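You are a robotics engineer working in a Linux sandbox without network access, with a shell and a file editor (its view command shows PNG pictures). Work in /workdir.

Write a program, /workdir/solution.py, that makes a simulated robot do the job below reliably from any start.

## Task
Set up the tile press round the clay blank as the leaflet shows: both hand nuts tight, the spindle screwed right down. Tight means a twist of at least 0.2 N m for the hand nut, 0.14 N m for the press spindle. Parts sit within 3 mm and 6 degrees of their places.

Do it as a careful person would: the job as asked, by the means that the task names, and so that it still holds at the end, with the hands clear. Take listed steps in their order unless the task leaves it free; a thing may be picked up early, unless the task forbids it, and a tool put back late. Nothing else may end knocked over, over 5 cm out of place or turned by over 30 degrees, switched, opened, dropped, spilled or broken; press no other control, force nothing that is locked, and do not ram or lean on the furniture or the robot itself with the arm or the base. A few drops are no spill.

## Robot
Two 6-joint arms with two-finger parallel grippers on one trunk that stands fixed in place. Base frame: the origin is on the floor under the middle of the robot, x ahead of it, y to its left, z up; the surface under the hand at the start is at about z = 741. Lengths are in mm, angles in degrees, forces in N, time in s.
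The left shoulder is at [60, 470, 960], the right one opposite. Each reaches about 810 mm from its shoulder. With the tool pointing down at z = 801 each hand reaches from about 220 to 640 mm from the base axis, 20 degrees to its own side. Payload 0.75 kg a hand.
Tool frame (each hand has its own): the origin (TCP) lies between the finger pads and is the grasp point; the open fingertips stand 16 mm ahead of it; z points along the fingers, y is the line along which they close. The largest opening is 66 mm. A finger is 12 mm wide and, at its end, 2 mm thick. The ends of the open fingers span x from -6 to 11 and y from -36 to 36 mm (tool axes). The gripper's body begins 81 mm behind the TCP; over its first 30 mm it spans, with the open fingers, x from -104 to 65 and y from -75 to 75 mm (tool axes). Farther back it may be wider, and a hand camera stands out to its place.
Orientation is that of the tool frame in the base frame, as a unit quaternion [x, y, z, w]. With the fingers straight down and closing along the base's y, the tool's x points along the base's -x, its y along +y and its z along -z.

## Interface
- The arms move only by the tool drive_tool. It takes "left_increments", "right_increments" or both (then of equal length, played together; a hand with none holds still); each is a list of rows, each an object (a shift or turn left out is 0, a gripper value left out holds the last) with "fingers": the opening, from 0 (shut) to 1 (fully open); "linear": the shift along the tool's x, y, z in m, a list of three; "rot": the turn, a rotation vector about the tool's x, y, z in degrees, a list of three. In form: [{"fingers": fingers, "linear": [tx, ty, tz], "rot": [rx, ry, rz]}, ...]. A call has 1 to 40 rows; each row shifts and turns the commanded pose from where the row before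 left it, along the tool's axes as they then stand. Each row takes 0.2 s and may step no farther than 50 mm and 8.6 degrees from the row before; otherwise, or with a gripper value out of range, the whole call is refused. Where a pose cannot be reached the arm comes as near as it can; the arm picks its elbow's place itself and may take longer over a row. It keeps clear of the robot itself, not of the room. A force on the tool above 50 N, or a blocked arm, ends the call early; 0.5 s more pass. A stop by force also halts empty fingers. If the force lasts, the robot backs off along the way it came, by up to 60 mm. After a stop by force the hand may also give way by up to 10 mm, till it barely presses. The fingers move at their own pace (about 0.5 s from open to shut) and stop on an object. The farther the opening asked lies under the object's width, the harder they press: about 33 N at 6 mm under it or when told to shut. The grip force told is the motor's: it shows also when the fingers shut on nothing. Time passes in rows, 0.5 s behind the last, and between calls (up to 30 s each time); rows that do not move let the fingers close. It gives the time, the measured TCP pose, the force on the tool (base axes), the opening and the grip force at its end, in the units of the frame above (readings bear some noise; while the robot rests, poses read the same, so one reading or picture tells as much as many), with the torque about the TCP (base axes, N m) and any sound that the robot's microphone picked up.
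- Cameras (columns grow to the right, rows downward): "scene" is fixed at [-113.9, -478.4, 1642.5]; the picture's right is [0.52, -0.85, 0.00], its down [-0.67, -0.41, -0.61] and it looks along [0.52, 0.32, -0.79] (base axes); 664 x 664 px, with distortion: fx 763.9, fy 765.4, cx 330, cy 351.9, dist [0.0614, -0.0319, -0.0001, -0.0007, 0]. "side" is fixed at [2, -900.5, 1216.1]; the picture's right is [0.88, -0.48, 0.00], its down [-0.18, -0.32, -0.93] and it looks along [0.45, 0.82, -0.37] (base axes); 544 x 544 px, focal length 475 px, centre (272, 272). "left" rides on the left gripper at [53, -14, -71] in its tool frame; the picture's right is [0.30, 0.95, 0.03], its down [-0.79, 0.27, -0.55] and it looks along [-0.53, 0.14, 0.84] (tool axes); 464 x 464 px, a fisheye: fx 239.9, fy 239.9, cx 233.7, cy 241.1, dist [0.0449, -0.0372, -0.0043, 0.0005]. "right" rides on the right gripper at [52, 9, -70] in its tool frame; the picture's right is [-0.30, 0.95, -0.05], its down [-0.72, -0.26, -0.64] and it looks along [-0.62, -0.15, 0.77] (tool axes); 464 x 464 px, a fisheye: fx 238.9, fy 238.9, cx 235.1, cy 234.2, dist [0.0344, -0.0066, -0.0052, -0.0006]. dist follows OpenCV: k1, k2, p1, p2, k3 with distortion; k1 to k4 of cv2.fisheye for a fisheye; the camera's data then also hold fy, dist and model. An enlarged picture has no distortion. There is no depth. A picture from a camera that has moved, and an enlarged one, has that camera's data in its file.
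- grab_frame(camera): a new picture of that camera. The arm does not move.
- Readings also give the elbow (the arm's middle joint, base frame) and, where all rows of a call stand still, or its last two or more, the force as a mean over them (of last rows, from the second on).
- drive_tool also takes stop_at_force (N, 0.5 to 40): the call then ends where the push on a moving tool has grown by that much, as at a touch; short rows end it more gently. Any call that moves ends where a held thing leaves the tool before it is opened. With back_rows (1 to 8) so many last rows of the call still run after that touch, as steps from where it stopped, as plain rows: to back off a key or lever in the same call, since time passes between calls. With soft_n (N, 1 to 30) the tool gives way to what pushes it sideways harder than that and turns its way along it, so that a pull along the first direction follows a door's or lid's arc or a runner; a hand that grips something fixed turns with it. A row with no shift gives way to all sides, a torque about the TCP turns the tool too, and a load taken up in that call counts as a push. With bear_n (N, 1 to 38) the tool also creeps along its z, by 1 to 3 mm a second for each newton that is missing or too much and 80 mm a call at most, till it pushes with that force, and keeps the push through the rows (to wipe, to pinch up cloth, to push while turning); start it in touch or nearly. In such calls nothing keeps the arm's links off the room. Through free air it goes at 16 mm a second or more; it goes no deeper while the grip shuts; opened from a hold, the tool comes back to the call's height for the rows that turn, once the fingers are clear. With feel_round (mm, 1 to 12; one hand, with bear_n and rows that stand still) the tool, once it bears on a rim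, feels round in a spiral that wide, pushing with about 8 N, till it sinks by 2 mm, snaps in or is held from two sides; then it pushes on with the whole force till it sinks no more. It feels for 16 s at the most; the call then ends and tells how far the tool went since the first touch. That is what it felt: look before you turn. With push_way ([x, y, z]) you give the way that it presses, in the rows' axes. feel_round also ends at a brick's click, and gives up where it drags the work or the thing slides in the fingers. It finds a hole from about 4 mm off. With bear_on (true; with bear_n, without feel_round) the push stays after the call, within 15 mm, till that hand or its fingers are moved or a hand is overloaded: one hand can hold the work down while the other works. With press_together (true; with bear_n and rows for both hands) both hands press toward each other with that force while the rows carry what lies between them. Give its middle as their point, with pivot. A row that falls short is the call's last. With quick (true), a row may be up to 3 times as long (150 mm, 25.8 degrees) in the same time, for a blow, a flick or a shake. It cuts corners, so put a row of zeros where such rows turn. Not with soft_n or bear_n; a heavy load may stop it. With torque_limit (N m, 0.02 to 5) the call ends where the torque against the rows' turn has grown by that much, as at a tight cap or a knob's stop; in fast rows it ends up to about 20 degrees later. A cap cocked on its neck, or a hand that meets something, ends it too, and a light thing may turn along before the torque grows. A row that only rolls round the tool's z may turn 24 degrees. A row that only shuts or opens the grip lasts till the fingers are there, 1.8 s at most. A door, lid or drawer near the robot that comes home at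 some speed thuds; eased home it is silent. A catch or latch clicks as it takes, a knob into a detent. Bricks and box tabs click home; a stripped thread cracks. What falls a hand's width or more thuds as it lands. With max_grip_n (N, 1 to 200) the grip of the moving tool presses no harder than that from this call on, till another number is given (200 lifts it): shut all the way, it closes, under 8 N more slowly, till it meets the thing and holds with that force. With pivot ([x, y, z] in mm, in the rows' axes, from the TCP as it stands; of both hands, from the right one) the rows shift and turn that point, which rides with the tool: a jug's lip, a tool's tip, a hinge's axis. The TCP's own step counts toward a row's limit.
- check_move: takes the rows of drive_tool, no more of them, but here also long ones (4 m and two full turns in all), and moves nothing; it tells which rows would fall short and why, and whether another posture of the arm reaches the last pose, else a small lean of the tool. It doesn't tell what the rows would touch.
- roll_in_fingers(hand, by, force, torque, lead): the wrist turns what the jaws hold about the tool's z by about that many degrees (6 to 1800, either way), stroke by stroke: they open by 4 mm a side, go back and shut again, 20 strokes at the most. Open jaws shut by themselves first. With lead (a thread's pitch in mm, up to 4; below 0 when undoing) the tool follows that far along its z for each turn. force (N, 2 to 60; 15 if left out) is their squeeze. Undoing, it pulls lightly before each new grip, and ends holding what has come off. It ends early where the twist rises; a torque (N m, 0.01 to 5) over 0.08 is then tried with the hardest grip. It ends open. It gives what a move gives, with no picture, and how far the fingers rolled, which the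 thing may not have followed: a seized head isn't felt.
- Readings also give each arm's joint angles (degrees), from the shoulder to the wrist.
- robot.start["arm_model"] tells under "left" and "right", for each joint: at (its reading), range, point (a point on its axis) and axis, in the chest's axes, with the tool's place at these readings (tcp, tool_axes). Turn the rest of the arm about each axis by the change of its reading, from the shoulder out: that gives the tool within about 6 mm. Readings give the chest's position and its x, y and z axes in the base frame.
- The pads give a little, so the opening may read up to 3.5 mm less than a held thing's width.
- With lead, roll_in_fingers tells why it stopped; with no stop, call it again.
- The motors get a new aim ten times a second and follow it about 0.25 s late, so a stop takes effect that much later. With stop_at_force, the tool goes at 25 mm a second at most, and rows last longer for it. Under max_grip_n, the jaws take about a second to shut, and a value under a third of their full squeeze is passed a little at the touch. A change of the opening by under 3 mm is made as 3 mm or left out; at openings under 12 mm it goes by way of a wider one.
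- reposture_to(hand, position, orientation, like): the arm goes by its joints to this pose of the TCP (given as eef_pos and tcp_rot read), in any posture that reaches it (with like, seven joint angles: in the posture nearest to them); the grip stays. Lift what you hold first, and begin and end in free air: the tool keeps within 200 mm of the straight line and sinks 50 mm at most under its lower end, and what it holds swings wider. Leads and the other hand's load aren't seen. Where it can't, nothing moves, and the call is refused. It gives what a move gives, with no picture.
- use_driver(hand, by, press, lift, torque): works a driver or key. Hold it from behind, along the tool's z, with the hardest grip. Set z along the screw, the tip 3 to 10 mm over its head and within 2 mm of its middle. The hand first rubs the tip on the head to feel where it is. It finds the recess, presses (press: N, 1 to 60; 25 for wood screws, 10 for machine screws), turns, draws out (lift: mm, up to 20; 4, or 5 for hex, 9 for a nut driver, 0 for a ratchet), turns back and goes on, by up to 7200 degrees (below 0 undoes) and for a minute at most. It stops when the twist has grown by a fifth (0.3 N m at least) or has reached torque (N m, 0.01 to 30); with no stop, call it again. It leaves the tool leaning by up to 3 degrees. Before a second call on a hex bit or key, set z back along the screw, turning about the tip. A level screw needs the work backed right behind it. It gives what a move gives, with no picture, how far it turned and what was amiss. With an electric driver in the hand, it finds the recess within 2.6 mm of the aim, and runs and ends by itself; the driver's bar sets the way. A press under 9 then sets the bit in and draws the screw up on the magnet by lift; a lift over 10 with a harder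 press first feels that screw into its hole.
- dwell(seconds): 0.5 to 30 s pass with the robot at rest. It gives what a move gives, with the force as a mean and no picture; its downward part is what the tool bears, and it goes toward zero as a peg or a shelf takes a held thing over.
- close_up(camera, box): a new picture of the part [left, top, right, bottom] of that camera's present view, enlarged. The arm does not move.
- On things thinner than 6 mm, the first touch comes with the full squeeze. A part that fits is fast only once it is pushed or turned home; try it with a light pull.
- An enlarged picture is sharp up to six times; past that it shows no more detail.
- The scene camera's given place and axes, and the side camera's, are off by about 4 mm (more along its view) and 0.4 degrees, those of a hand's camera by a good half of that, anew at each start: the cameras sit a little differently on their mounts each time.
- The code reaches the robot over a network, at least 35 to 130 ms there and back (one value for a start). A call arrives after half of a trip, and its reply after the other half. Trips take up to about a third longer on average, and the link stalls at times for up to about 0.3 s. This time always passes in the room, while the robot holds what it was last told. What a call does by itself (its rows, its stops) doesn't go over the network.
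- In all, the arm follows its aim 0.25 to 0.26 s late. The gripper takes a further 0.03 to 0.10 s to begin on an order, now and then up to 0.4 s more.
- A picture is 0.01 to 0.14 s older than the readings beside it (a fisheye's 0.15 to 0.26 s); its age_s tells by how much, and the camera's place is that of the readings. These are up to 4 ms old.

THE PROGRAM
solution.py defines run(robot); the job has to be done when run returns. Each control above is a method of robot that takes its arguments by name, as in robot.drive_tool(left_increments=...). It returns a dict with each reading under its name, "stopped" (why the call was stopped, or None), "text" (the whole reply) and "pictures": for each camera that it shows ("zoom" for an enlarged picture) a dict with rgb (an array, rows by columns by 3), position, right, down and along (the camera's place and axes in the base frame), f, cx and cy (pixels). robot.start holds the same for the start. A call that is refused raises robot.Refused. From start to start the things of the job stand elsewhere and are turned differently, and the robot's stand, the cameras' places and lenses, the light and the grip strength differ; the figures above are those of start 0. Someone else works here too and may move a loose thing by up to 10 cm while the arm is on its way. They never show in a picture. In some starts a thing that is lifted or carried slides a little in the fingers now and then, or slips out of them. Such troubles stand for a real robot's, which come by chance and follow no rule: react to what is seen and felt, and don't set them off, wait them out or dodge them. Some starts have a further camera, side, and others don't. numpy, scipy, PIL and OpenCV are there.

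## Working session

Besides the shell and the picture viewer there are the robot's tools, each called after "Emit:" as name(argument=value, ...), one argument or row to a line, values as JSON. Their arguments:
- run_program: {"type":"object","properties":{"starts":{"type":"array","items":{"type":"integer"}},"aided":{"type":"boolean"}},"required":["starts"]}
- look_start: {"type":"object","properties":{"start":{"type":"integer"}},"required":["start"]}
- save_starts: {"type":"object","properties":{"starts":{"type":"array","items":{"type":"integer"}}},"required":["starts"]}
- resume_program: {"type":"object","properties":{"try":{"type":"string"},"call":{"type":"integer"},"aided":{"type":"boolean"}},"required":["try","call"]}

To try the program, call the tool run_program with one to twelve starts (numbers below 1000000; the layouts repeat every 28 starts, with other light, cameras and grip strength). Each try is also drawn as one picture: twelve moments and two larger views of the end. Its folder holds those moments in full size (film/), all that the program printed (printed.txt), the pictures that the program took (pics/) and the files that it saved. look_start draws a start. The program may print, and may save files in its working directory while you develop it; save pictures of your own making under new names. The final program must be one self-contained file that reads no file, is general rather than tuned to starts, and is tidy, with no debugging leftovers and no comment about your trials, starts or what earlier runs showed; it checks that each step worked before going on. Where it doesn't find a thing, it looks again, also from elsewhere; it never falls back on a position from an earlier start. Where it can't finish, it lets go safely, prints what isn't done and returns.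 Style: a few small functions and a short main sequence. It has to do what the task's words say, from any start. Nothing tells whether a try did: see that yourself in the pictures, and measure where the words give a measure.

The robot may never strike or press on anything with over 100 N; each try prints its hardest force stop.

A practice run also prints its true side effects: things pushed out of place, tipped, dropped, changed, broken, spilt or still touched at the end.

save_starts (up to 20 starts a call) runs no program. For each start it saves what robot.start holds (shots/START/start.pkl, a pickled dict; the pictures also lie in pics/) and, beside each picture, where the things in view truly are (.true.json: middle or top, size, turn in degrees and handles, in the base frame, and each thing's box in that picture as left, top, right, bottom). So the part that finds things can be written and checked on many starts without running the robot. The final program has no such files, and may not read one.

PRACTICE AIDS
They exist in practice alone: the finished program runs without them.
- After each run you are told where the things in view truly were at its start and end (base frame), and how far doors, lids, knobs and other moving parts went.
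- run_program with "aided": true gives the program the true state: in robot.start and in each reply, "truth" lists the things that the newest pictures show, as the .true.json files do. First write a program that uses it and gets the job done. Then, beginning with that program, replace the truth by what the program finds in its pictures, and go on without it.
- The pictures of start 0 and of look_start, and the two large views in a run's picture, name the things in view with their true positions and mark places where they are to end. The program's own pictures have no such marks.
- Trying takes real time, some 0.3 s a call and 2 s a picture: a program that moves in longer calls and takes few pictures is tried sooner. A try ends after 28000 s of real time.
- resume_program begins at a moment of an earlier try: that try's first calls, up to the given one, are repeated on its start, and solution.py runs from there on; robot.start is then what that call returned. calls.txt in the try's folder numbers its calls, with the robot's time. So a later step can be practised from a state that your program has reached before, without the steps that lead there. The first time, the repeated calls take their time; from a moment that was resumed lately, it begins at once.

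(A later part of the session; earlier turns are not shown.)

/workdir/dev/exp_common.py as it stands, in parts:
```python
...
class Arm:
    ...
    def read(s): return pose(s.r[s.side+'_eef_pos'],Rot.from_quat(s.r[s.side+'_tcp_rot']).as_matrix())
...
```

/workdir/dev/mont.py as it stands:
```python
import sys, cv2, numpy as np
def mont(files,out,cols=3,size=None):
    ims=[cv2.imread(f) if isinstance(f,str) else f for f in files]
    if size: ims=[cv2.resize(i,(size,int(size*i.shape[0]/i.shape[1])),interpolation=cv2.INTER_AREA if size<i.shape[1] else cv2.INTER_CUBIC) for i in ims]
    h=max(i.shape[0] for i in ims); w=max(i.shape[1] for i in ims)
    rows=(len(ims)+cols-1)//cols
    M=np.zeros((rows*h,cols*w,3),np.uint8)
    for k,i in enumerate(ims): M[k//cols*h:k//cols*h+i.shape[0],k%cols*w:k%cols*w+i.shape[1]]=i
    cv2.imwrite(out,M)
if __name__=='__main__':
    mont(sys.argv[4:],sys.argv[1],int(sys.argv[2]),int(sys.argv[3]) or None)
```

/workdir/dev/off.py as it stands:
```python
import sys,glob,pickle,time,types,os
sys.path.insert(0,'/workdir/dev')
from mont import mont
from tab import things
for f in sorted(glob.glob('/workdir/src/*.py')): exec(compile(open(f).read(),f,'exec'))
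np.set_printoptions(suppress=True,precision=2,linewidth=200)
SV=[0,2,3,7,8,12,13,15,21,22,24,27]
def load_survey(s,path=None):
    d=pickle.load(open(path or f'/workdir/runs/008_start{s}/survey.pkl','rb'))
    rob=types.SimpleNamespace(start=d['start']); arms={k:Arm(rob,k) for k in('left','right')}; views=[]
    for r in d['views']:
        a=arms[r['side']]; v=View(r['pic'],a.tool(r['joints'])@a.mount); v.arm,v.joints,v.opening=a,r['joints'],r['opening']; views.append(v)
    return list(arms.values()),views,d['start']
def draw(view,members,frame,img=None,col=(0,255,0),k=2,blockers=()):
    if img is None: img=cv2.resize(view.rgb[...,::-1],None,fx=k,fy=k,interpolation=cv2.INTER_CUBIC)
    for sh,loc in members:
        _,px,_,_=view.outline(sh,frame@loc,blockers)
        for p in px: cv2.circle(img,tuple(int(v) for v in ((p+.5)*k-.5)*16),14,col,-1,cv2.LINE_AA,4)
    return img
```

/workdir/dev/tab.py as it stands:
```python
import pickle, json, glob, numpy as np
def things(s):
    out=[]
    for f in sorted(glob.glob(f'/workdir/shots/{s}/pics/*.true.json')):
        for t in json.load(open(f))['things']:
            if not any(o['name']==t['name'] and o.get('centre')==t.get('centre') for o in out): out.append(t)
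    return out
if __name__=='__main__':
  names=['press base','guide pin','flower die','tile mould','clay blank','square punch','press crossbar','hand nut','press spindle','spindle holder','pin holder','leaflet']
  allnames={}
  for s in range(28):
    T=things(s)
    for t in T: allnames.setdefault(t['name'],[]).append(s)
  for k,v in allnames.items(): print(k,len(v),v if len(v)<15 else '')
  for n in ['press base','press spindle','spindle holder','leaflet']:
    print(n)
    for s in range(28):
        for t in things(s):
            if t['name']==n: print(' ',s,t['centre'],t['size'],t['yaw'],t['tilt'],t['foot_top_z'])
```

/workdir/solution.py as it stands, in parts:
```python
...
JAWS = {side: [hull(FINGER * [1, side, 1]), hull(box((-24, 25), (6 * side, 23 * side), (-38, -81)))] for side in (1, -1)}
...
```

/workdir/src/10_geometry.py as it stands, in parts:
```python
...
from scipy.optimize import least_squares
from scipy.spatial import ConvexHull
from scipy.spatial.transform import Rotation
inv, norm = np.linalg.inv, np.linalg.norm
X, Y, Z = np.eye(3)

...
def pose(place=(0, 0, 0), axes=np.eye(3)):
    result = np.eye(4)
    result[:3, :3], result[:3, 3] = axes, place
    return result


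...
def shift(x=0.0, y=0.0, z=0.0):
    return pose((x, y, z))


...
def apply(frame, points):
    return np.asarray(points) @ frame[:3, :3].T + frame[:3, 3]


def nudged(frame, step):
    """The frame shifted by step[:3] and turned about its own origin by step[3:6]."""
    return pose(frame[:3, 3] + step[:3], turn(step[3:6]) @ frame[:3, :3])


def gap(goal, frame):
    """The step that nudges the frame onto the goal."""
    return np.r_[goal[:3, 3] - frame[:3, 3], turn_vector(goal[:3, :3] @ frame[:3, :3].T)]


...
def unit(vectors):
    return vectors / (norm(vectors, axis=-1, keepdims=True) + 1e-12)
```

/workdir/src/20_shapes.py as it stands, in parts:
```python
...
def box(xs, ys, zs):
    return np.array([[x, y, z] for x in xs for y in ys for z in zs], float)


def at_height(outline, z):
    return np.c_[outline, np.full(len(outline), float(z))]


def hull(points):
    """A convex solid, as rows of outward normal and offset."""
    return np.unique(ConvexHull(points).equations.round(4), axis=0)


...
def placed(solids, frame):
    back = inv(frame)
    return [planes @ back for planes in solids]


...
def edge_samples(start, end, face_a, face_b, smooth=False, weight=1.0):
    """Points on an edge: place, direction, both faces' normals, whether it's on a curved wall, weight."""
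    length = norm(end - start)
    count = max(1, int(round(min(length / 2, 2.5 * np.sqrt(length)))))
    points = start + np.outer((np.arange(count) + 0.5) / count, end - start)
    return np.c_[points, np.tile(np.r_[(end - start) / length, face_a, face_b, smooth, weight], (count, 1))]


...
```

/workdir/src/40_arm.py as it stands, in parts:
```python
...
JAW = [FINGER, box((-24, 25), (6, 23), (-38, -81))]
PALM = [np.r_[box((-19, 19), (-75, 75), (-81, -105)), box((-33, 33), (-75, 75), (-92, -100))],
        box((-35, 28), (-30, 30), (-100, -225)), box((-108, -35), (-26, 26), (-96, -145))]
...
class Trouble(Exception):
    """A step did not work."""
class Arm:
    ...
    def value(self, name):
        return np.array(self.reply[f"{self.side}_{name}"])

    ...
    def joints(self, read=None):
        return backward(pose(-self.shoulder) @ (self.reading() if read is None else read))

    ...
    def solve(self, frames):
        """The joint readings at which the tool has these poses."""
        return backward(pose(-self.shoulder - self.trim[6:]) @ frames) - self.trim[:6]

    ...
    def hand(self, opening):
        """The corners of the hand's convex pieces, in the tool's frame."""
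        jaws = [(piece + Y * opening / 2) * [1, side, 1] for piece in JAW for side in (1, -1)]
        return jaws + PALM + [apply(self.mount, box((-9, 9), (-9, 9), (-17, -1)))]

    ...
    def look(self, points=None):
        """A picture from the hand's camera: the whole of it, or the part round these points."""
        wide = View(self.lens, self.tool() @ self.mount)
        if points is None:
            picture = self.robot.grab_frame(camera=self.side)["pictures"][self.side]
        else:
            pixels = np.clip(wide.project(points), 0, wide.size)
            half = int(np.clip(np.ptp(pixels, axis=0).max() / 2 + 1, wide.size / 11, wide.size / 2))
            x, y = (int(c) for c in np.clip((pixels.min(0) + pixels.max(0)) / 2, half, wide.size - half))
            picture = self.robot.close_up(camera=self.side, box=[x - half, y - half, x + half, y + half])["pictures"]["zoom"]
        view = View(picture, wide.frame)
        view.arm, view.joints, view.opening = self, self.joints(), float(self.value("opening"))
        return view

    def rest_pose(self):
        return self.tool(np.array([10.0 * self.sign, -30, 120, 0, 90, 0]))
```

View /tmp/v/a.png

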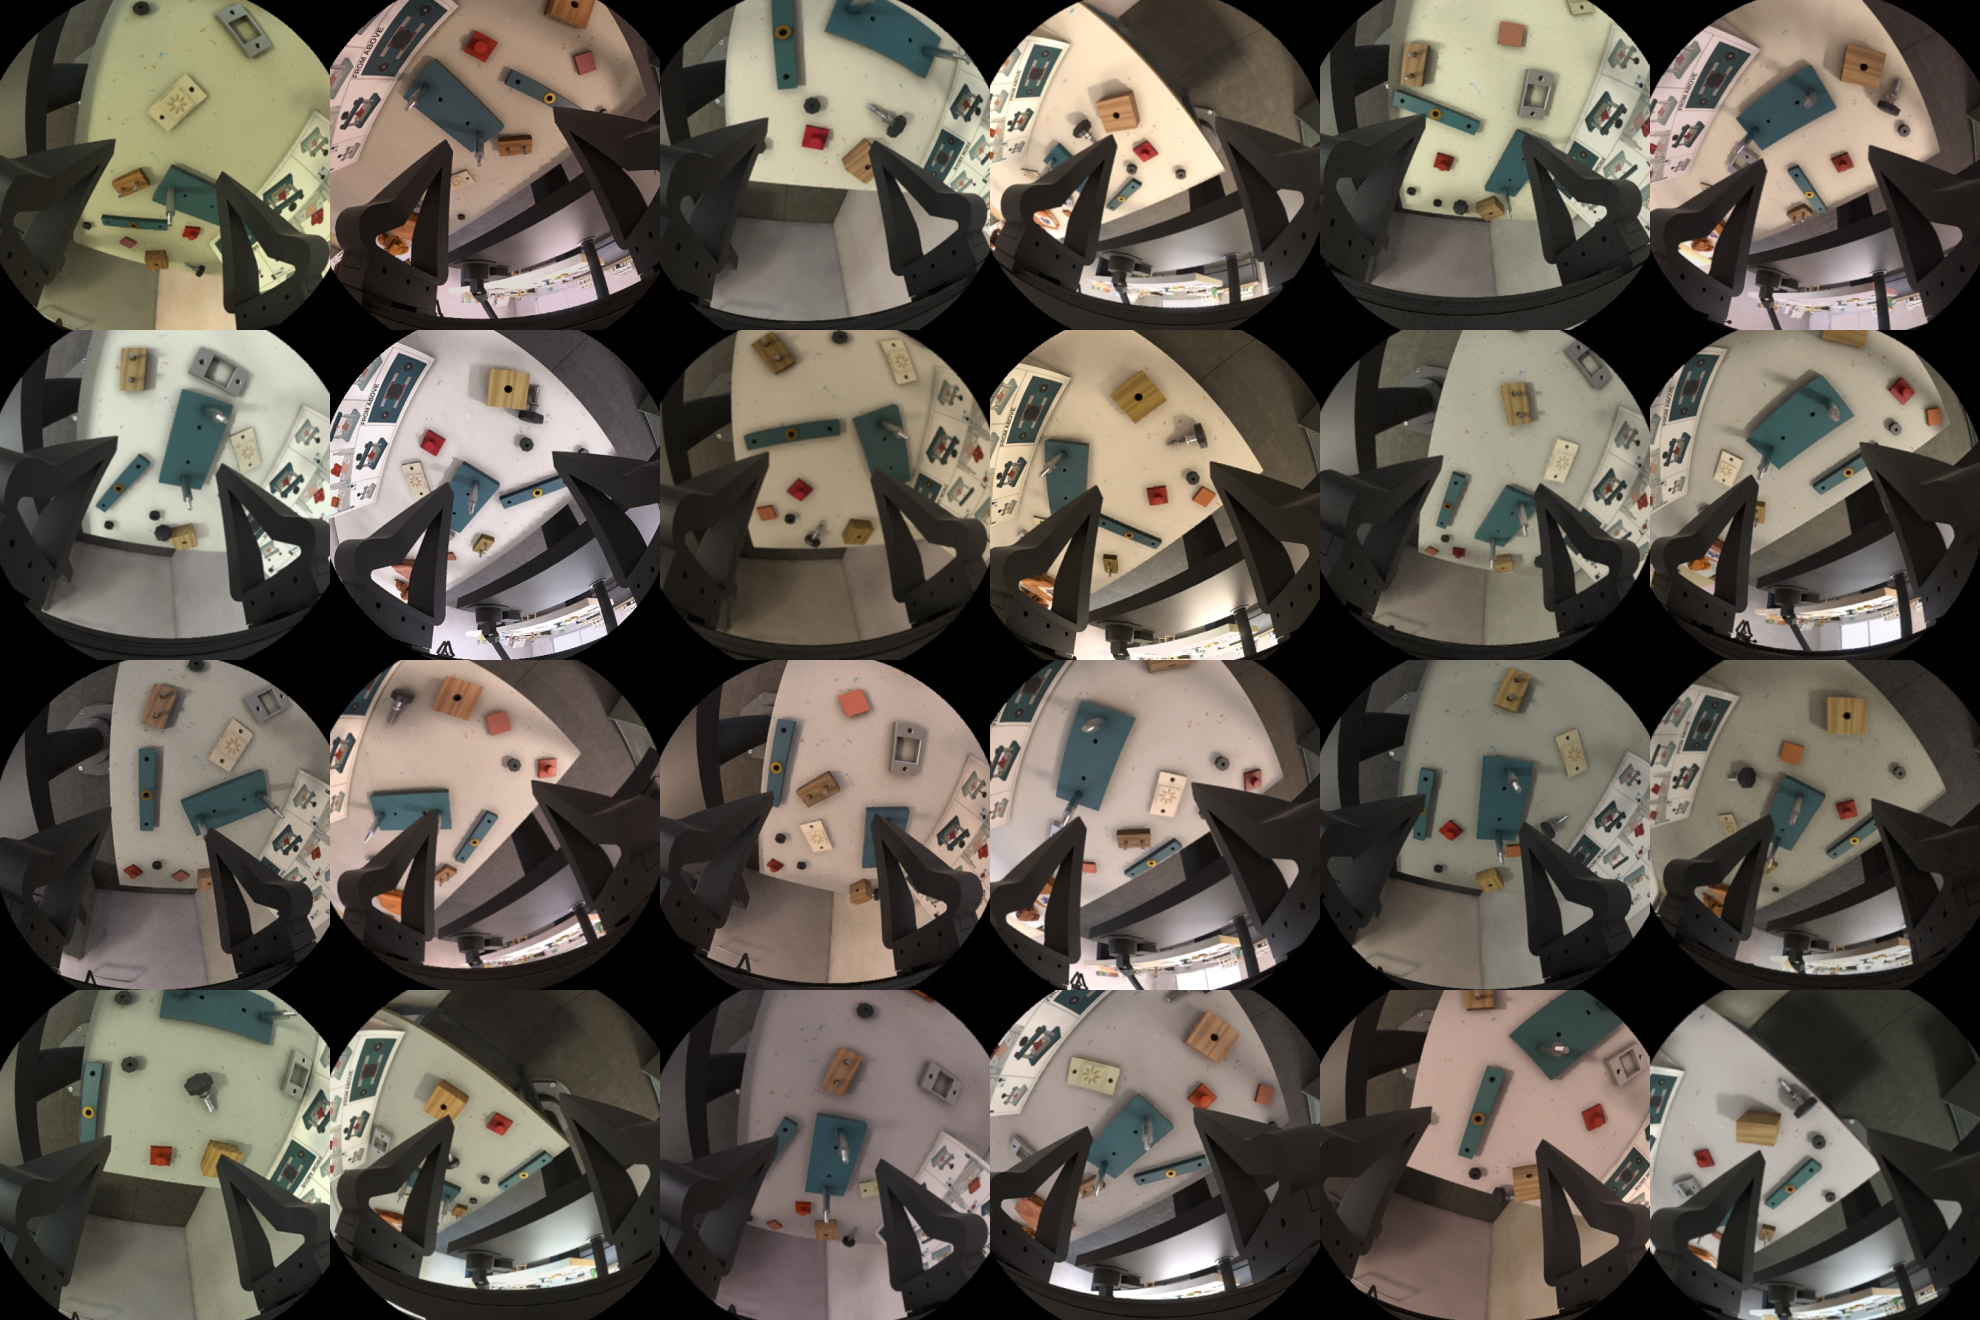

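```bash
cd /workdir && cat > src/30_view.py <<'EOF'


# ---------------------------------------------------------------- pictures

def camera_pose(picture):
    axes = np.array([picture["right"], picture["down"], picture["along"]]).T
    return pose(picture["position"], Rotation.from_matrix(axes).as_matrix())


class View:
    """A picture from a hand's camera, with the state of the arm that took it."""

    def __init__(self, arm, picture):
        self.arm, self.joints, self.opening = arm, arm.joints(), float(arm.value("opening"))
        self.frame = arm.tool() @ arm.mount
        self.rgb, self.size = picture["rgb"], len(picture["rgb"])
        self.focal = np.array([picture["f"], picture.get("fy", picture["f"])])
        self.centre = np.array([picture["cx"], picture["cy"]])
        self.fisheye = picture["dist"] if picture.get("model") == "fisheye" else None
        self.slopes = {}

    @property
    def eye(self):
        return self.frame[:3, 3]

    @property
    def tool(self):
        return self.frame @ inv(self.arm.mount)

    def fingers(self):
        return [s for side in JAWS for s in placed(JAWS[side], self.tool @ shift(y=side * self.opening / 2))]

    def project(self, points):
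        local = (np.atleast_2d(points) - self.eye) @ self.frame[:3, :3]
        gain = 1 / np.maximum(local[..., 2], 1e-3)
        if self.fisheye is not None:
            off = np.hypot(local[..., 0], local[..., 1]) + 1e-9
            angle = np.arctan2(off, local[..., 2])
            gain = angle * np.polyval([*self.fisheye[::-1], 1], np.minimum(angle, 1.2) ** 2) / off
        return local[..., :2] * gain[..., None] * self.focal + self.centre - 0.5

    def contains(self, pixels, border=3):
        inside = np.all((pixels > border) & (pixels < self.size - 1 - border), -1)
        return inside if self.fisheye is None else inside & (norm(pixels - self.centre, axis=-1) < 0.55 * self.size)

    def pixels_per_mm(self, point):
        return self.focal[0] / norm(point - self.eye)

    def open_area(self):
        """The pixels that the fingers leave free."""
        mask = np.ones((self.size, self.size), np.uint8)
        for piece in self.arm.hand(self.opening)[:4]:
            points = apply(self.tool, np.linspace(piece[:, None], piece, 7).reshape(-1, 3))
            cv2.fillConvexPoly(mask, cv2.convexHull(np.clip(self.project(points), -9999, 9999).astype(np.int32)), 0)
        return cv2.erode(mask, np.ones((11, 11)))

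    def colours(self, grid):
        """The colours at a grid of points, and which of them are in sight."""
        pixels = self.project(grid).astype(np.float32)
        seen = self.contains(pixels) & (cv2.remap(self.open_area(), pixels, None, cv2.INTER_NEAREST) > 0)
        return cv2.remap(self.rgb, pixels, None, cv2.INTER_CUBIC), seen & (pixels[..., 1] < 0.8 * self.size)

    def slope(self, blur):
        """Colour gradients along columns and rows, in units of the picture's grain."""
        if blur not in self.slopes:
            image = np.log(cv2.GaussianBlur(self.rgb.astype(np.float32), (0, 0), blur) + 40)
            pair = [cv2.Sobel(image, cv2.CV_32F, *way) / 8 for way in ((1, 0), (0, 1))]
            grain = 1.5 * np.median(norm(pair[0][::3, ::3], axis=2)) + 0.004 / blur
            self.slopes[blur] = [part / grain for part in pair]
        return self.slopes[blur]

    def contrast(self, pixels, normals, blur):
        """Edge strength across the normals at rows of pixels."""
        grid = pixels.astype(np.float32)
        across, down = (cv2.remap(part, grid, None, cv2.INTER_LINEAR) for part in self.slope(blur))
        a, b = normals[:, :1, None].astype(np.float32), normals[:, 1:, None].astype(np.float32)
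        crossing, along = norm(across * a + down * b, axis=2), norm(down * a - across * b, axis=2)
        return np.maximum(crossing - 1.2 * along, 0)

    def outline(self, shape, frame, blockers):
        """Visible edge points of a shape: places, pixels, normals in the picture and weights."""
        points, ways, weights = shape.visible(frame, self.eye, blockers)
        pixels = self.project(points)
        normals = unit(self.project(points + 0.2 * ways) - pixels)[:, ::-1] * [1, -1]
        keep = self.contains(pixels)
        return points[keep], pixels[keep], normals[keep], weights[keep]


def edge_offsets(view, pixels, normals, reach):
    """For each outline point the way to the likeliest edge along its normal, and that edge's clearness."""
    blur = 1.0 if reach < 8 else 1.6
    steps = np.arange(-np.ceil(reach) - 1, np.ceil(reach) + 2)
    profile = view.contrast(pixels[:, None] + steps[:, None] * normals[:, None], normals, blur)
    before, middle, after = profile[:, :-2], profile[:, 1:-1], profile[:, 2:]
    clear = np.where((middle >= before) & (middle > after), middle ** 2 / (middle ** 2 + 6), 0)
    best = np.arange(len(pixels)), np.argmax(clear * np.exp(-1.5 * (steps[1:-1] / reach) ** 2), 1)
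    peak = 0.5 * (after - before)[best] / np.maximum((2 * middle - before - after)[best], 1e-6)
    return steps[1:-1][best[1]] + np.clip(peak, -0.5, 0.5), clear[best]


def edge_equations(view, shape, frame, blockers, pivot, reach):
    """Normal equations for the nudge about the pivot that lays the shape on the picture's edges."""
    points, pixels, normals, weights = view.outline(shape, frame, blockers)
    if len(points) < 8:
        return np.zeros((6, 6)), np.zeros(6), np.zeros(2)
    offsets, clear = edge_offsets(view, pixels, normals, reach)
    rates = np.stack([((view.project(points + 0.1 * way) - pixels) * normals).sum(1) * 10 for way in (X, Y, Z)], 1)
    rates = np.c_[rates, np.radians(np.cross(points - pivot, rates))]
    trust = weights * clear / (1 + (offsets / (0.35 * reach)) ** 2) ** 2
    weighted = rates.T * trust / (0.5 * reach) ** 2
    return weighted @ rates, weighted @ offsets, np.array([(weights * clear * (abs(offsets) < 2)).sum(), weights.sum()])


def fit(view, members, frame, slack, reach, blockers=()):
    """Fits a rigid group of (shape, pose in the group) to the view. Gives its pose and the share of edges found."""
    start, stiffness = frame, np.diag(1 / np.square(slack, dtype=float))
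    widest = np.clip(reach * view.pixels_per_mm(frame[:3, 3]), 4, 40)
    for band in np.r_[np.geomspace(widest, 3, 3 + int(1.5 * np.log(widest))), 3]:
        solids = [placed(shape.solids, frame @ local) for shape, local in members]
        parts = [edge_equations(view, shape, frame @ local, sum(solids[:i] + solids[i + 1:], list(blockers)),
                                frame[:3, 3], band) for i, (shape, local) in enumerate(members)]
        matrix, vector, (found, total) = (sum(terms) for terms in zip(*parts))
        frame = nudged(frame, np.linalg.solve(matrix + stiffness, vector + stiffness @ gap(start, frame)))
    return frame, found / (total + 10)
EOF
python3 - <<'EOF'
s=open('/workdir/src/40_arm.py').read()
s=s.replace('''PALM = [np''','''JAWS = {side: [hull(piece * [1, side, 1]) for piece in JAW] for side in (1, -1)}
PALM = [np''')
i=s.index('        wide = View('); j=s.index('    def rest_pose')
s=s[:i]+'''        if points is None:
            return View(self, self.robot.grab_frame(camera=self.side)["pictures"][self.side])
        wide = View(self, self.lens)
        pixels = np.clip(wide.project(points), 0, wide.size)
        half = int(np.clip(np.ptp(pixels, axis=0).max() / 2 + 1, wide.size / 11, wide.size / 2))
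        x, y = (int(c) for c in np.clip((pixels.min(0) + pixels.max(0)) / 2, half, wide.size - half))
        reply = self.robot.close_up(camera=self.side, box=[x - half, y - half, x + half, y + half])
        return View(self, reply["pictures"]["zoom"])

'''+s[j:]
open('/workdir/src/40_arm.py','w').write(s)
s=open('/workdir/dev/off.py').read()
s=s.replace("v=View(r['pic'],a.tool(r['joints'])@a.mount); v.arm,v.joints,v.opening=a,r['joints'],r['opening'];","v=View(a,r['pic']); v.joints,v.opening=r['joints'],r['opening']; v.frame=a.tool(v.joints)@a.mount;")
open('/workdir/dev/off.py','w').write(s)
EOF
cat > src/50_calibrate.py <<'EOF'


# ---------------------------------------------------------------- calibration

NOMINAL_TABLE = 741.0
FINGER_EDGES = [((-0.43, -0.16, 16.07), (-22.46, 5.91, -46.05)), ((-0.43, -0.16, 16.07), (9.23, 0, 16.67)),
                ((9.23, 0, 16.67), (23.57, 8.07, -58.96)), ((8.94, 1.78, 16.76), (15.84, 15.89, -16.5))]


class OpenFingers:
    """The edges of the open fingers, to be fitted like a shape."""

    def __init__(self, opening):
        self.edges = np.vstack([edge_samples(*((np.array(ends) + Y * opening / 2) * [1, side, 1]), Z, Z)
                                for ends in FINGER_EDGES for side in (1, -1)])

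    def visible(self, frame, eye, blockers):
        return apply(frame, self.edges[:, :3]), self.edges[:, 3:6] @ frame[:3, :3].T, self.edges[:, 13]


def calibrate_camera(view):
    """Finds where the camera truly sits on its hand, from the fingers in its picture."""
    fingers, shifts = OpenFingers(view.opening), box(np.arange(-7, 7.1, 0.7), np.arange(-7, 7.1, 0.7), range(-10, 11))
    points, _, normals, _ = view.outline(fingers, view.tool, ())
    contrast = view.contrast(view.project(points[:, None] + shifts @ view.tool[:3, :3].T), normals, 1.6)
    rough = view.tool @ pose(shifts[(contrast ** 2 / (contrast ** 2 + 30)).sum(0).argmax()])
    found, score = fit(view, [(fingers, np.eye(4))], rough, [2, 2, 2, 0.02, 0.02, 0.02], 1.5)
    if score > 0.4:
        view.arm.mount = inv(found) @ view.frame
    return score > 0.4


def ground_grid(low, high, step, z):
    xs, ys = np.meshgrid(np.arange(low[0], high[0], step), np.arange(low[1], high[1], step), indexing="ij")
    return np.stack([xs, ys, np.full(xs.shape, float(z))], -1)


def landmarks(view):
    """Distinct spots on the table: where they seem to lie, their rays in the camera's axes and their looks."""
    low = np.maximum(view.eye[:2] - 380, (180, -520))
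    grid = ground_grid(low, np.minimum(view.eye[:2] + 380, (900, 700)), 1, NOMINAL_TABLE + 8)
    rgb, seen = view.colours(grid)
    grey = np.log(rgb.mean(2, dtype=np.float32) + 20)
    grey = np.clip(150 + 190 * np.arcsinh(4 * (grey - cv2.blur(grey, (71, 71)))) / 3, 0, 255).astype(np.uint8)
    seen = cv2.erode((seen & (unit(view.eye - grid)[..., 2] > 0.6)).astype(np.uint8), np.ones((13, 13)))
    spots, looks = cv2.SIFT_create(1200, contrastThreshold=0.025).detectAndCompute(grey, seen)
    places = at_height(np.reshape([spot.pt[::-1] for spot in spots], (-1, 2)) + low - 0.25, grid[0, 0, 2])
    return places, unit(places - view.eye) @ view.frame[:3, :3], np.array([spot.angle for spot in spots]), looks


def shared_rays(first, second):
    """The rays of the landmarks that two views share."""
    (places, rays, angles, looks), (other_places, other_rays, other_angles, other_looks) = first, second
    if min(len(places), len(other_places)) < 8:
        return np.zeros((0, 6))
    unlike = cdist(looks, other_looks)
    unlike[(cdist(places, other_places) > 120) | (np.cos(np.radians(angles[:, None] - other_angles)) < 0.9)] = 999
    ranked = np.sort(unlike, 1)
    mine = np.flatnonzero((ranked[:, 0] < 0.85 * ranked[:, 1]) & (ranked[:, 0] < 330))
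    theirs = unlike.argmin(1)[mine]
    if len(mine) < 8:
        return np.zeros((0, 6))
    agree = cv2.estimateAffine2D(places[mine, :2], other_places[theirs, :2], ransacReprojThreshold=7)[1].ravel() > 0
    return np.c_[rays[mine], other_rays[theirs]][agree & (agree.sum() >= 7)]


def ray_meetings(frames, pairs, rays):
    """By how much each pair of rays misses, and where they come nearest."""
    eyes = frames[pairs, :3, 3]
    a, b = (np.einsum("nij,nj->ni", frames[pairs[:, k], :3, :3], rays[:, 3 * k:3 * k + 3]) for k in (0, 1))
    normal, baseline = np.cross(a, b), eyes[:, 1] - eyes[:, 0]
    depth = (np.cross(baseline, b) * normal).sum(1) / (normal ** 2).sum(1)
    return (baseline * unit(normal)).sum(1), eyes[:, 0] + a * depth[:, None]


def calibrate_arms(arms, views):
    """Trims the joints' offsets till the views agree. Gives the landmarks' places."""
    marks = [landmarks(view) for view in views]
    shared = {(i, j): shared_rays(marks[i], marks[j]) for i in range(len(views)) for j in range(i)
              if norm(views[i].eye - views[j].eye) > 40}
    pairs, rays = np.array([pair for pair in shared for _ in shared[pair]]), np.vstack(list(shared.values()))
    if len(rays) < 60:
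        raise Trouble("the cameras show too little to calibrate the arms by")

    def frames(trims):
        for arm, trim in zip(arms, trims.reshape(2, -1)):
            arm.trim = trim
        return np.array([view.arm.tool(view.joints) @ view.arm.mount for view in views])

    def misses(trims, scale):
        miss = ray_meetings(frames(trims), pairs, rays)[0] / scale
        return np.r_[0.5 * np.sign(miss) * np.sqrt(np.log1p(miss ** 2)), trims / np.tile([2] * 6 + [3] * 3, 2)]

    trims = np.zeros(18)
    for scale in (8, 2, 0.7):
        trims = least_squares(misses, trims, args=(scale,), max_nfev=25).x
    for view, frame in zip(views, frames(trims)):
        view.frame = frame
    miss, places = ray_meetings(frames(trims), pairs, rays)
    DEBUG.update(miss=miss, pairs=pairs)  #DEV
    return places[abs(miss) < 1]
EOF
sed -i 's/^from scipy.spatial import ConvexHull/from scipy.spatial import ConvexHull\nfrom scipy.spatial.distance import cdist/' src/10_geometry.py
sed -i 's/^X, Y, Z = np.eye(3)/X, Y, Z = np.eye(3)\nDEBUG = {}  #DEV/' src/10_geometry.py
cat > dev/t_cal.py <<'EOF'
exec(open('/workdir/dev/off.py').read())
for s in SV:
    t0=time.time(); arms,views,st=load_survey(s)
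    o=[]
    for a in arms:
        m0=a.mount.copy(); r=[]
        for v in [v for v in views if v.arm is a and v.fisheye is None]:
            a.mount=m0; ok=calibrate_camera(v); r.append((ok,(a.mount-m0)[:3,3]))
        o.append(r)
    views=[v for v in views if v.fisheye is not None]
    for v in views: v.frame=v.arm.tool(v.joints)@v.arm.mount
    P=calibrate_arms(arms,views)
    h,e=np.histogram(P[:,2],np.arange(700,780,1.)); tz=e[np.convolve(h,[1,2,3,2,1],'same').argmax()]+.5
    print(s,'n',len(DEBUG['miss']),len(P),'med %.2f'%np.median(abs(DEBUG['miss'])),np.bincount(DEBUG['pairs'].ravel()),'table',tz,st['truth'][0]['foot_top_z'][0],'t %.1f'%(time.time()-t0))
    for a,r in zip(arms,o): print('   ',a.trim,*[f'{int(k)}{d}' for k,d in r])
    pickle.dump(([(a.trim,a.mount) for a in arms],P),open(f'/tmp/cal{s}.pkl','wb'))
EOF
python3 dev/t_cal.py
```

```text
Traceback (most recent call last):
  File "/workdir/dev/t_cal.py", line 8, in <module>
    a.mount=m0; ok=calibrate_camera(v); r.append((ok,(a.mount-m0)[:3,3]))
                   ~~~~~~~~~~~~~~~~^^^
  File "/workdir/src/50_calibrate.py", line 27, in calibrate_camera
    found, score = fit(view, [(fingers, np.eye(4))], rough, [2, 2, 2, 0.02, 0.02, 0.02], 1.5)
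                   ~~~^^^^^^^^^^^^^^^^^^^^^^^^^^^^^^^^^^^^^^^^^^^^^^^^^^^^^^^^^^^^^^^^^^^^^^^
  File "/workdir/src/30_view.py", line 119, in fit
    solids = [placed(shape.solids, frame @ local) for shape, local in members]
                     ^^^^^^^^^^^^
AttributeError: 'OpenFingers' object has no attribute 'solids'
```

```bash
cd /workdir && python3 - <<'EOF'
s=open('/workdir/src/50_calibrate.py').read()
s=s.replace('''    def __init__(self, opening):
        self.edges''','''    def __init__(self, opening):
        self.solids = []
        self.edges''')
open('/workdir/src/50_calibrate.py','w').write(s)
EOF
python3 dev/t_cal.py
```

```text
0 n 1923 565 med 2.19 [252 145 370 310 409 358 306 154 105 241 298 361 336 201] table 751.5 741.0 t 6.2
    [-1.33 -1.61  2.    1.31 -0.41 -0.12 -0.3   1.41  0.12] 1[-0.44  0.84 -0.62] 1[-0.44  0.87 -0.65]
    [-0.88 -1.65  0.47  2.39  1.96  0.66  0.3  -1.41 -0.12] 1[-1.29 -1.46 -4.09] 1[-1.22 -1.49 -4.1 ]
2 n 752 318 med 1.32 [ 69  84 134 197 180 140 117  51   0 104 124 141 139  24] table 746.5 747.0 t 4.1
    [-0.57 -0.05 -0.1   2.48 -0.49  4.18  0.01 -0.13 -1.34] 1[-1.62  0.97 -0.85] 1[-1.63  1.   -0.99]
    [ 0.65  0.36 -0.36 -1.47 -0.64 -1.72 -0.01  0.13  1.34] 1[-0.32  0.8  -1.2 ] 1[-0.3   0.74 -1.08]
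3 n 1618 671 med 1.31 [159 173 278 373 316 266 297 116 100 227 317 246 228 140] table 736.5 735.0 t 6.4
    [ 0.38 -0.27 -0.02 -0.69  0.29 -1.43  0.    0.88  0.23] 1[ 1.8  -0.83 -5.9 ] 1[ 1.8  -0.84 -5.95]
    [-0.38 -0.36 -0.04  2.12 -0.25 -4.05 -0.   -0.88 -0.23] 1[0.51 0.54 1.57] 1[0.53 0.51 1.67]
7 n 1692 431 med 2.56 [114 106 246 278 326 210 200 156 159 264 364 364 364 233] table 733.5 732.0 t 5.9
    [-1.62 -1.23  3.73  4.41 -2.18 -1.33 -0.26 -2.23  5.6 ] 1[-0.98  1.66  0.01] 1[-0.97  1.66 -0.04]
    [-0.27 -1.9   2.28  2.03 -2.32  4.01  0.26  2.23 -5.6 ] 1[-0.02 -3.38 -0.35] 1[-0.02 -3.38 -0.32]
8 n 1499 469 med 2.01 [ 89 139 234 296 292 195 300  87  88 232 255 313 304 174] table 743.5 738.0 t 5.5
    [-2.69 -0.5   2.23  5.76 -1.55 -0.48 -0.2   0.3   2.12] 1[ 3.37  1.55 -1.15] 1[ 3.39  1.54 -1.19]
    [ 1.19 -0.39  1.08 -4.05 -0.49  0.47  0.2  -0.3  -2.12] 1[-1.33  0.26  1.26] 1[-1.28  0.24  1.2 ]
12 n 1286 379 med 2.21 [ 75  90 246 251 257 219 201 111  99 218 232 186 231 156] table 730.5 745.0 t 5.2
    [ 0.81  1.23  0.61 -0.43  0.03  2.14  0.1   0.01  2.36] 1[-1.07 -0.35 -1.26] 1[-1.05 -0.36 -1.37]
    [-0.05  0.96  0.58  1.65 -0.85 -2.51 -0.1  -0.01 -2.36] 1[2.68 0.7  0.38] 1[2.68 0.69 0.42]
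13 n 1544 733 med 1.05 [157 107 285 319 298 379 278  71  67 183 188 300 236 220] table 733.5 730.0 t 4.7
    [-0.54  0.23  0.1  -0.5  -1.15  3.01 -0.1   0.15  0.22] 1[ 2.29 -0.5   0.73] 1[ 2.34 -0.49  0.59]
    [-0.22  0.55 -0.35 -2.38  2.39  2.28  0.1  -0.15 -0.22] 1[ 2.15 -1.63  0.15] 1[ 2.25 -1.66 -0.06]
15 n 1379 611 med 1.19 [122 125 241 203 303 315 164 157  58 230 137 235 273 195] table 748.5 744.0 t 4.8
    [ 1.43 -0.4   1.28 -3.6  -1.54  1.09  0.13  2.75 -5.05] 1[1.64 0.2  0.37] 1[1.65 0.23 0.3 ]
    [-0.48  0.86  0.07  2.   -1.57 -0.14 -0.13 -2.75  5.05] 1[ 0.66  0.4  -0.79] 1[ 0.66  0.39 -0.68]
21 n 2046 720 med 1.56 [149 245 397 437 538 386 416 126  96 238 330 278 278 178] table 741.5 733.0 t 5.8
    [-1.3   0.38 -0.61  2.43 -1.9  -1.67 -0.32 -0.18 -2.89] 1[-1.81  2.63  1.1 ] 1[-1.81  2.63  1.05]
    [-1.05  0.53  0.2   1.21 -0.07  3.71  0.32  0.18  2.89] 1[ 3.33 -0.78 -3.35] 1[ 3.36 -0.83 -3.12]
22 n 1149 231 med 2.92 [215 193 249 211 255 174 313  72  20 123 110 162 161  40] table 732.5 734.0 t 4.7
    [-0.54 -1.19  1.49 -0.17 -3.28 -1.2  -0.12  0.38  2.82] 1[ 5.15 -0.01 -2.44] 1[ 5.18  0.01 -2.48]
    [-0.31 -0.91 -0.37 -1.18  1.63  3.62  0.12 -0.38 -2.82] 1[-2.43 -0.13 -3.01] 1[-2.38 -0.17 -3.23]
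24 n 1721 373 med 4.74 [212 147 232 225 275 229 270 119 194 314 323 364 308 230] table 763.5 739.0 t 4.8
    [-4.01  0.04  2.63  4.79 -4.29 -1.77 -0.55 -0.92  2.19] 1[1.16 0.57 0.19] 1[1.14 0.57 0.17]
    [-0.01  0.84 -0.34 -2.34  0.84 -0.79  0.55  0.92 -2.19] 1[-0.55 -0.57 -1.61] 1[-0.53 -0.58 -1.68]
27 n 849 198 med 3.16 [126  88 208 134 204 179 151  54  12 104  78 158 133  69] table 738.5 749.0 t 3.7
    [ 0.03  0.12  0.51  0.34  1.84 -2.92  0.25 -2.41  0.62] 1[ 0.97 -0.34 -1.07] 1[ 1.01 -0.32 -1.06]
    [ 1.83  0.4   0.7  -3.23 -1.61  1.95 -0.25  2.41 -0.62] 1[-0.21 -0.34 -1.  ] 1[-0.1  -0.37 -1.33]
```

```bash
cd /workdir && cat > /tmp/t.py <<'EOF'
exec(open('/workdir/dev/off.py').read())
for s in (24,13):
    arms,views,st=load_survey(s)
    for a in arms: calibrate_camera([v for v in views if v.arm is a and v.fisheye is None][0])
    views=[v for v in views if v.fisheye is not None]
    for v in views: v.frame=v.arm.tool(v.joints)@v.arm.mount
    marks = [landmarks(view) for view in views]
    shared = {(i, j): shared_rays(marks[i], marks[j]) for i in range(len(views)) for j in range(i)}
    pairs, rays = np.array([pair for pair in shared for _ in shared[pair]]), np.vstack(list(shared.values()))
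    F=lambda x:np.array([nudged(v.frame,d) for v,d in zip(views,x.reshape(-1,6))])
    x=np.zeros(6*14)
    for sc in (8,2,.7):
        def f(x):
            m=ray_meetings(F(x),pairs,rays)[0]/sc
            return np.r_[np.sign(m)*np.sqrt(np.log1p(m*m)),x/np.tile([8,8,8,3,3,3],14)]
        x=least_squares(f,x,max_nfev=40).x
        print(sc,np.median(abs(ray_meetings(F(x),pairs,rays)[0])))
    print(x.reshape(-1,6))
    print(open(f'/workdir/runs/008_start{s}/log.txt').read())
EOF
python3 /tmp/t.py
```

```text
8 0.6140554246316564
2 0.4589644331979565
0.7 0.38247440963961266
[[  6.27  -7.5    1.78  -0.3   -1.5   -0.52]
 [-10.75 -26.76   2.82   0.53   0.7   -1.68]
 [ -6.71 -13.73   0.95   0.52   0.46   0.8 ]
 [ -3.82  -0.64   0.17   2.07   0.35  -2.72]
 [  5.06  -9.08   1.62   0.13  -0.49   1.04]
 [ 11.48   0.34  -1.37   0.55  -0.8   -3.11]
 [  1.   -11.75   4.81   0.2    0.85  -1.95]
 [ 16.26  10.53   6.53  -1.73   1.74   0.31]
 [ -7.42  17.25  -5.33  -1.45   0.31   1.43]
 [-10.83  14.89  -1.34  -1.44  -0.39   0.62]
 [ -7.39  -0.17  -4.52  -2.8   -0.88   2.02]
 [  2.55  10.73   0.01  -1.01  -1.81  -1.24]
 [  6.93   4.86  -7.45  -1.11  -1.44   1.34]
 [ -2.63  11.02   1.32  -0.86  -0.04   2.44]]
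survey [ 3.8  -2.4   4.2   0.11 -1.03  0.11] None
survey [ 2.3  11.    2.6   0.14 -0.78  0.94] None
survey [ 3.3   6.7  -3.    1.11 -0.18 -1.32] None
survey [-1.6  -0.9  -0.9  -0.15  0.47 -0.56] None
survey [-1.6   1.2   4.4  -0.41  0.24  0.32] None
survey [-1.7  -1.1  -2.3   0.04  0.43  0.09] None
survey [ 1.9   0.9  -3.1   0.49  0.13  0.25] None
survey [ 1.9  -0.1   2.8   0.92 -0.46  0.11] None
survey [-0.5  -5.3  -1.9   0.34 -0.04 -0.87] None
survey [-0.9   4.9   1.9   0.38 -0.81  1.32] None
survey [-0.8  -0.5  -0.2   0.45  0.48 -0.44] None
survey [-1.9  -2.   12.4   0.73 -0.08 -0.4 ] None
survey [-2.9  -2.   -3.   -0.8   0.79  0.66] None
survey [ 1.8  -1.6  -2.2  -0.14  0.07  0.14] None

8 0.9202182748453112
2 0.785247408711836
0.7 0.6270926098949527
[[  4.87 -19.2    0.37  -1.45  -1.38  -2.49]
 [ -3.72 -22.54   2.17  -0.3    0.82  -2.42]
 [-14.84 -16.85   1.26  -1.06   0.21  -2.37]
 [ -9.76  -0.4    1.69   0.68  -1.14  -2.26]
 [  0.69 -11.46   3.6   -0.03  -0.11  -2.18]
 [  7.6   -2.12   0.09  -0.59  -1.04  -2.09]
 [ -6.3   -8.62   5.82  -0.03  -0.26  -2.43]
 [ 16.67  14.31  -1.64  -1.26   1.57  -1.57]
 [  2.18  21.74  -7.77   0.15   1.81  -0.05]
 [-13.65  18.55  -1.82  -2.21   0.5   -2.16]
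 [ -4.86   6.95  -1.07  -1.69   0.57  -1.87]
 [  0.79  11.27   3.47  -2.77  -0.89  -1.88]
 [ 13.95   1.96  -8.58  -2.9   -0.49  -0.32]
 [  6.38   6.42   2.43  -0.4   -0.76  -1.18]]
survey [ 5.8  -1.4   3.2  -0.   -1.49  0.  ] None
survey [-1.1   3.2   6.9  -0.08 -0.47  0.31] None
survey [-0.3   0.9  -3.1  -0.29  0.63 -1.1 ] None
survey [-1.5  -3.1  -0.1  -0.47 -0.24 -0.65] None
survey [-1.8   3.3   4.7  -0.08  0.08  0.16] None
survey [-0.7  -0.9  -3.2   0.6   0.93 -0.03] None
survey [ 3.4   4.4  -2.2   0.57  0.05  0.26] None
survey [ 4.2   1.6   2.    0.   -1.15  0.11] None
survey [ 2.6  -6.5   3.8  -0.1  -0.43 -0.69] None
survey [-3.4  -1.3  -0.3   0.2   0.3   1.47] None
survey [ 3.8   1.7  -0.1   0.9  -0.8   0.31] None
survey [-4.6  -2.3   3.1  -0.24  0.89  0.  ] None
survey [-3.8  -5.2  -3.4  -1.11  1.16  0.26] None
survey [ 1.1  -2.2  -1.6  -0.4   0.12 -0.81] None
```

```bash
cd /workdir && cat > /tmp/t.py <<'EOF'
exec(open('/workdir/dev/off.py').read())
ims=[]
for s in (0,14,17):
    L=pickle.load(open(f'runs/005_start{s}/log.pkl','rb'))
    print(type(L), len(L), L[0].keys() if isinstance(L,list) else L.keys())
    for r in L:
        if 'spindle' in str(r.get('tag')) and 'holder' not in str(r.get('tag')):
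            print(r['tag'],[k for k in r]); 
            p=r.get('pic') 
            if p is not None: ims.append(p['rgb'][...,::-1])
mont(ims,'/tmp/v/a.png',4,460)
EOF
python3 /tmp/t.py; sed -n 1,200p dev/exp_common.py | grep -n "LOG" 
```

```text
<class 'list'> 84 dict_keys(['tag', 'start'])
press spindle ['tag', 'cam', 'pic', 'read', 'truth', 'cmd', 'side']
press spindle ['tag', 'cam', 'pic', 'read', 'truth', 'cmd', 'side']
<class 'list'> 85 dict_keys(['tag', 'start'])
press spindle ['tag', 'cam', 'pic', 'read', 'truth', 'cmd', 'side']
press spindle ['tag', 'cam', 'pic', 'read', 'truth', 'cmd', 'side']
<class 'list'> 84 dict_keys(['tag', 'start'])
press spindle ['tag', 'cam', 'pic', 'read', 'truth', 'cmd', 'side']
press spindle ['tag', 'cam', 'pic', 'read', 'truth', 'cmd', 'side']
8:LOG=[]
29:        LOG.append(dict(tag=tag,cam=cam,pic=p,read={k:v for k,v in s.r.items() if k not in('pictures','text')},truth=r.get('truth'),cmd=s.cmd.copy(),side=s.side))
45:def save(): pickle.dump(LOG,open('log.pkl','wb'))
```

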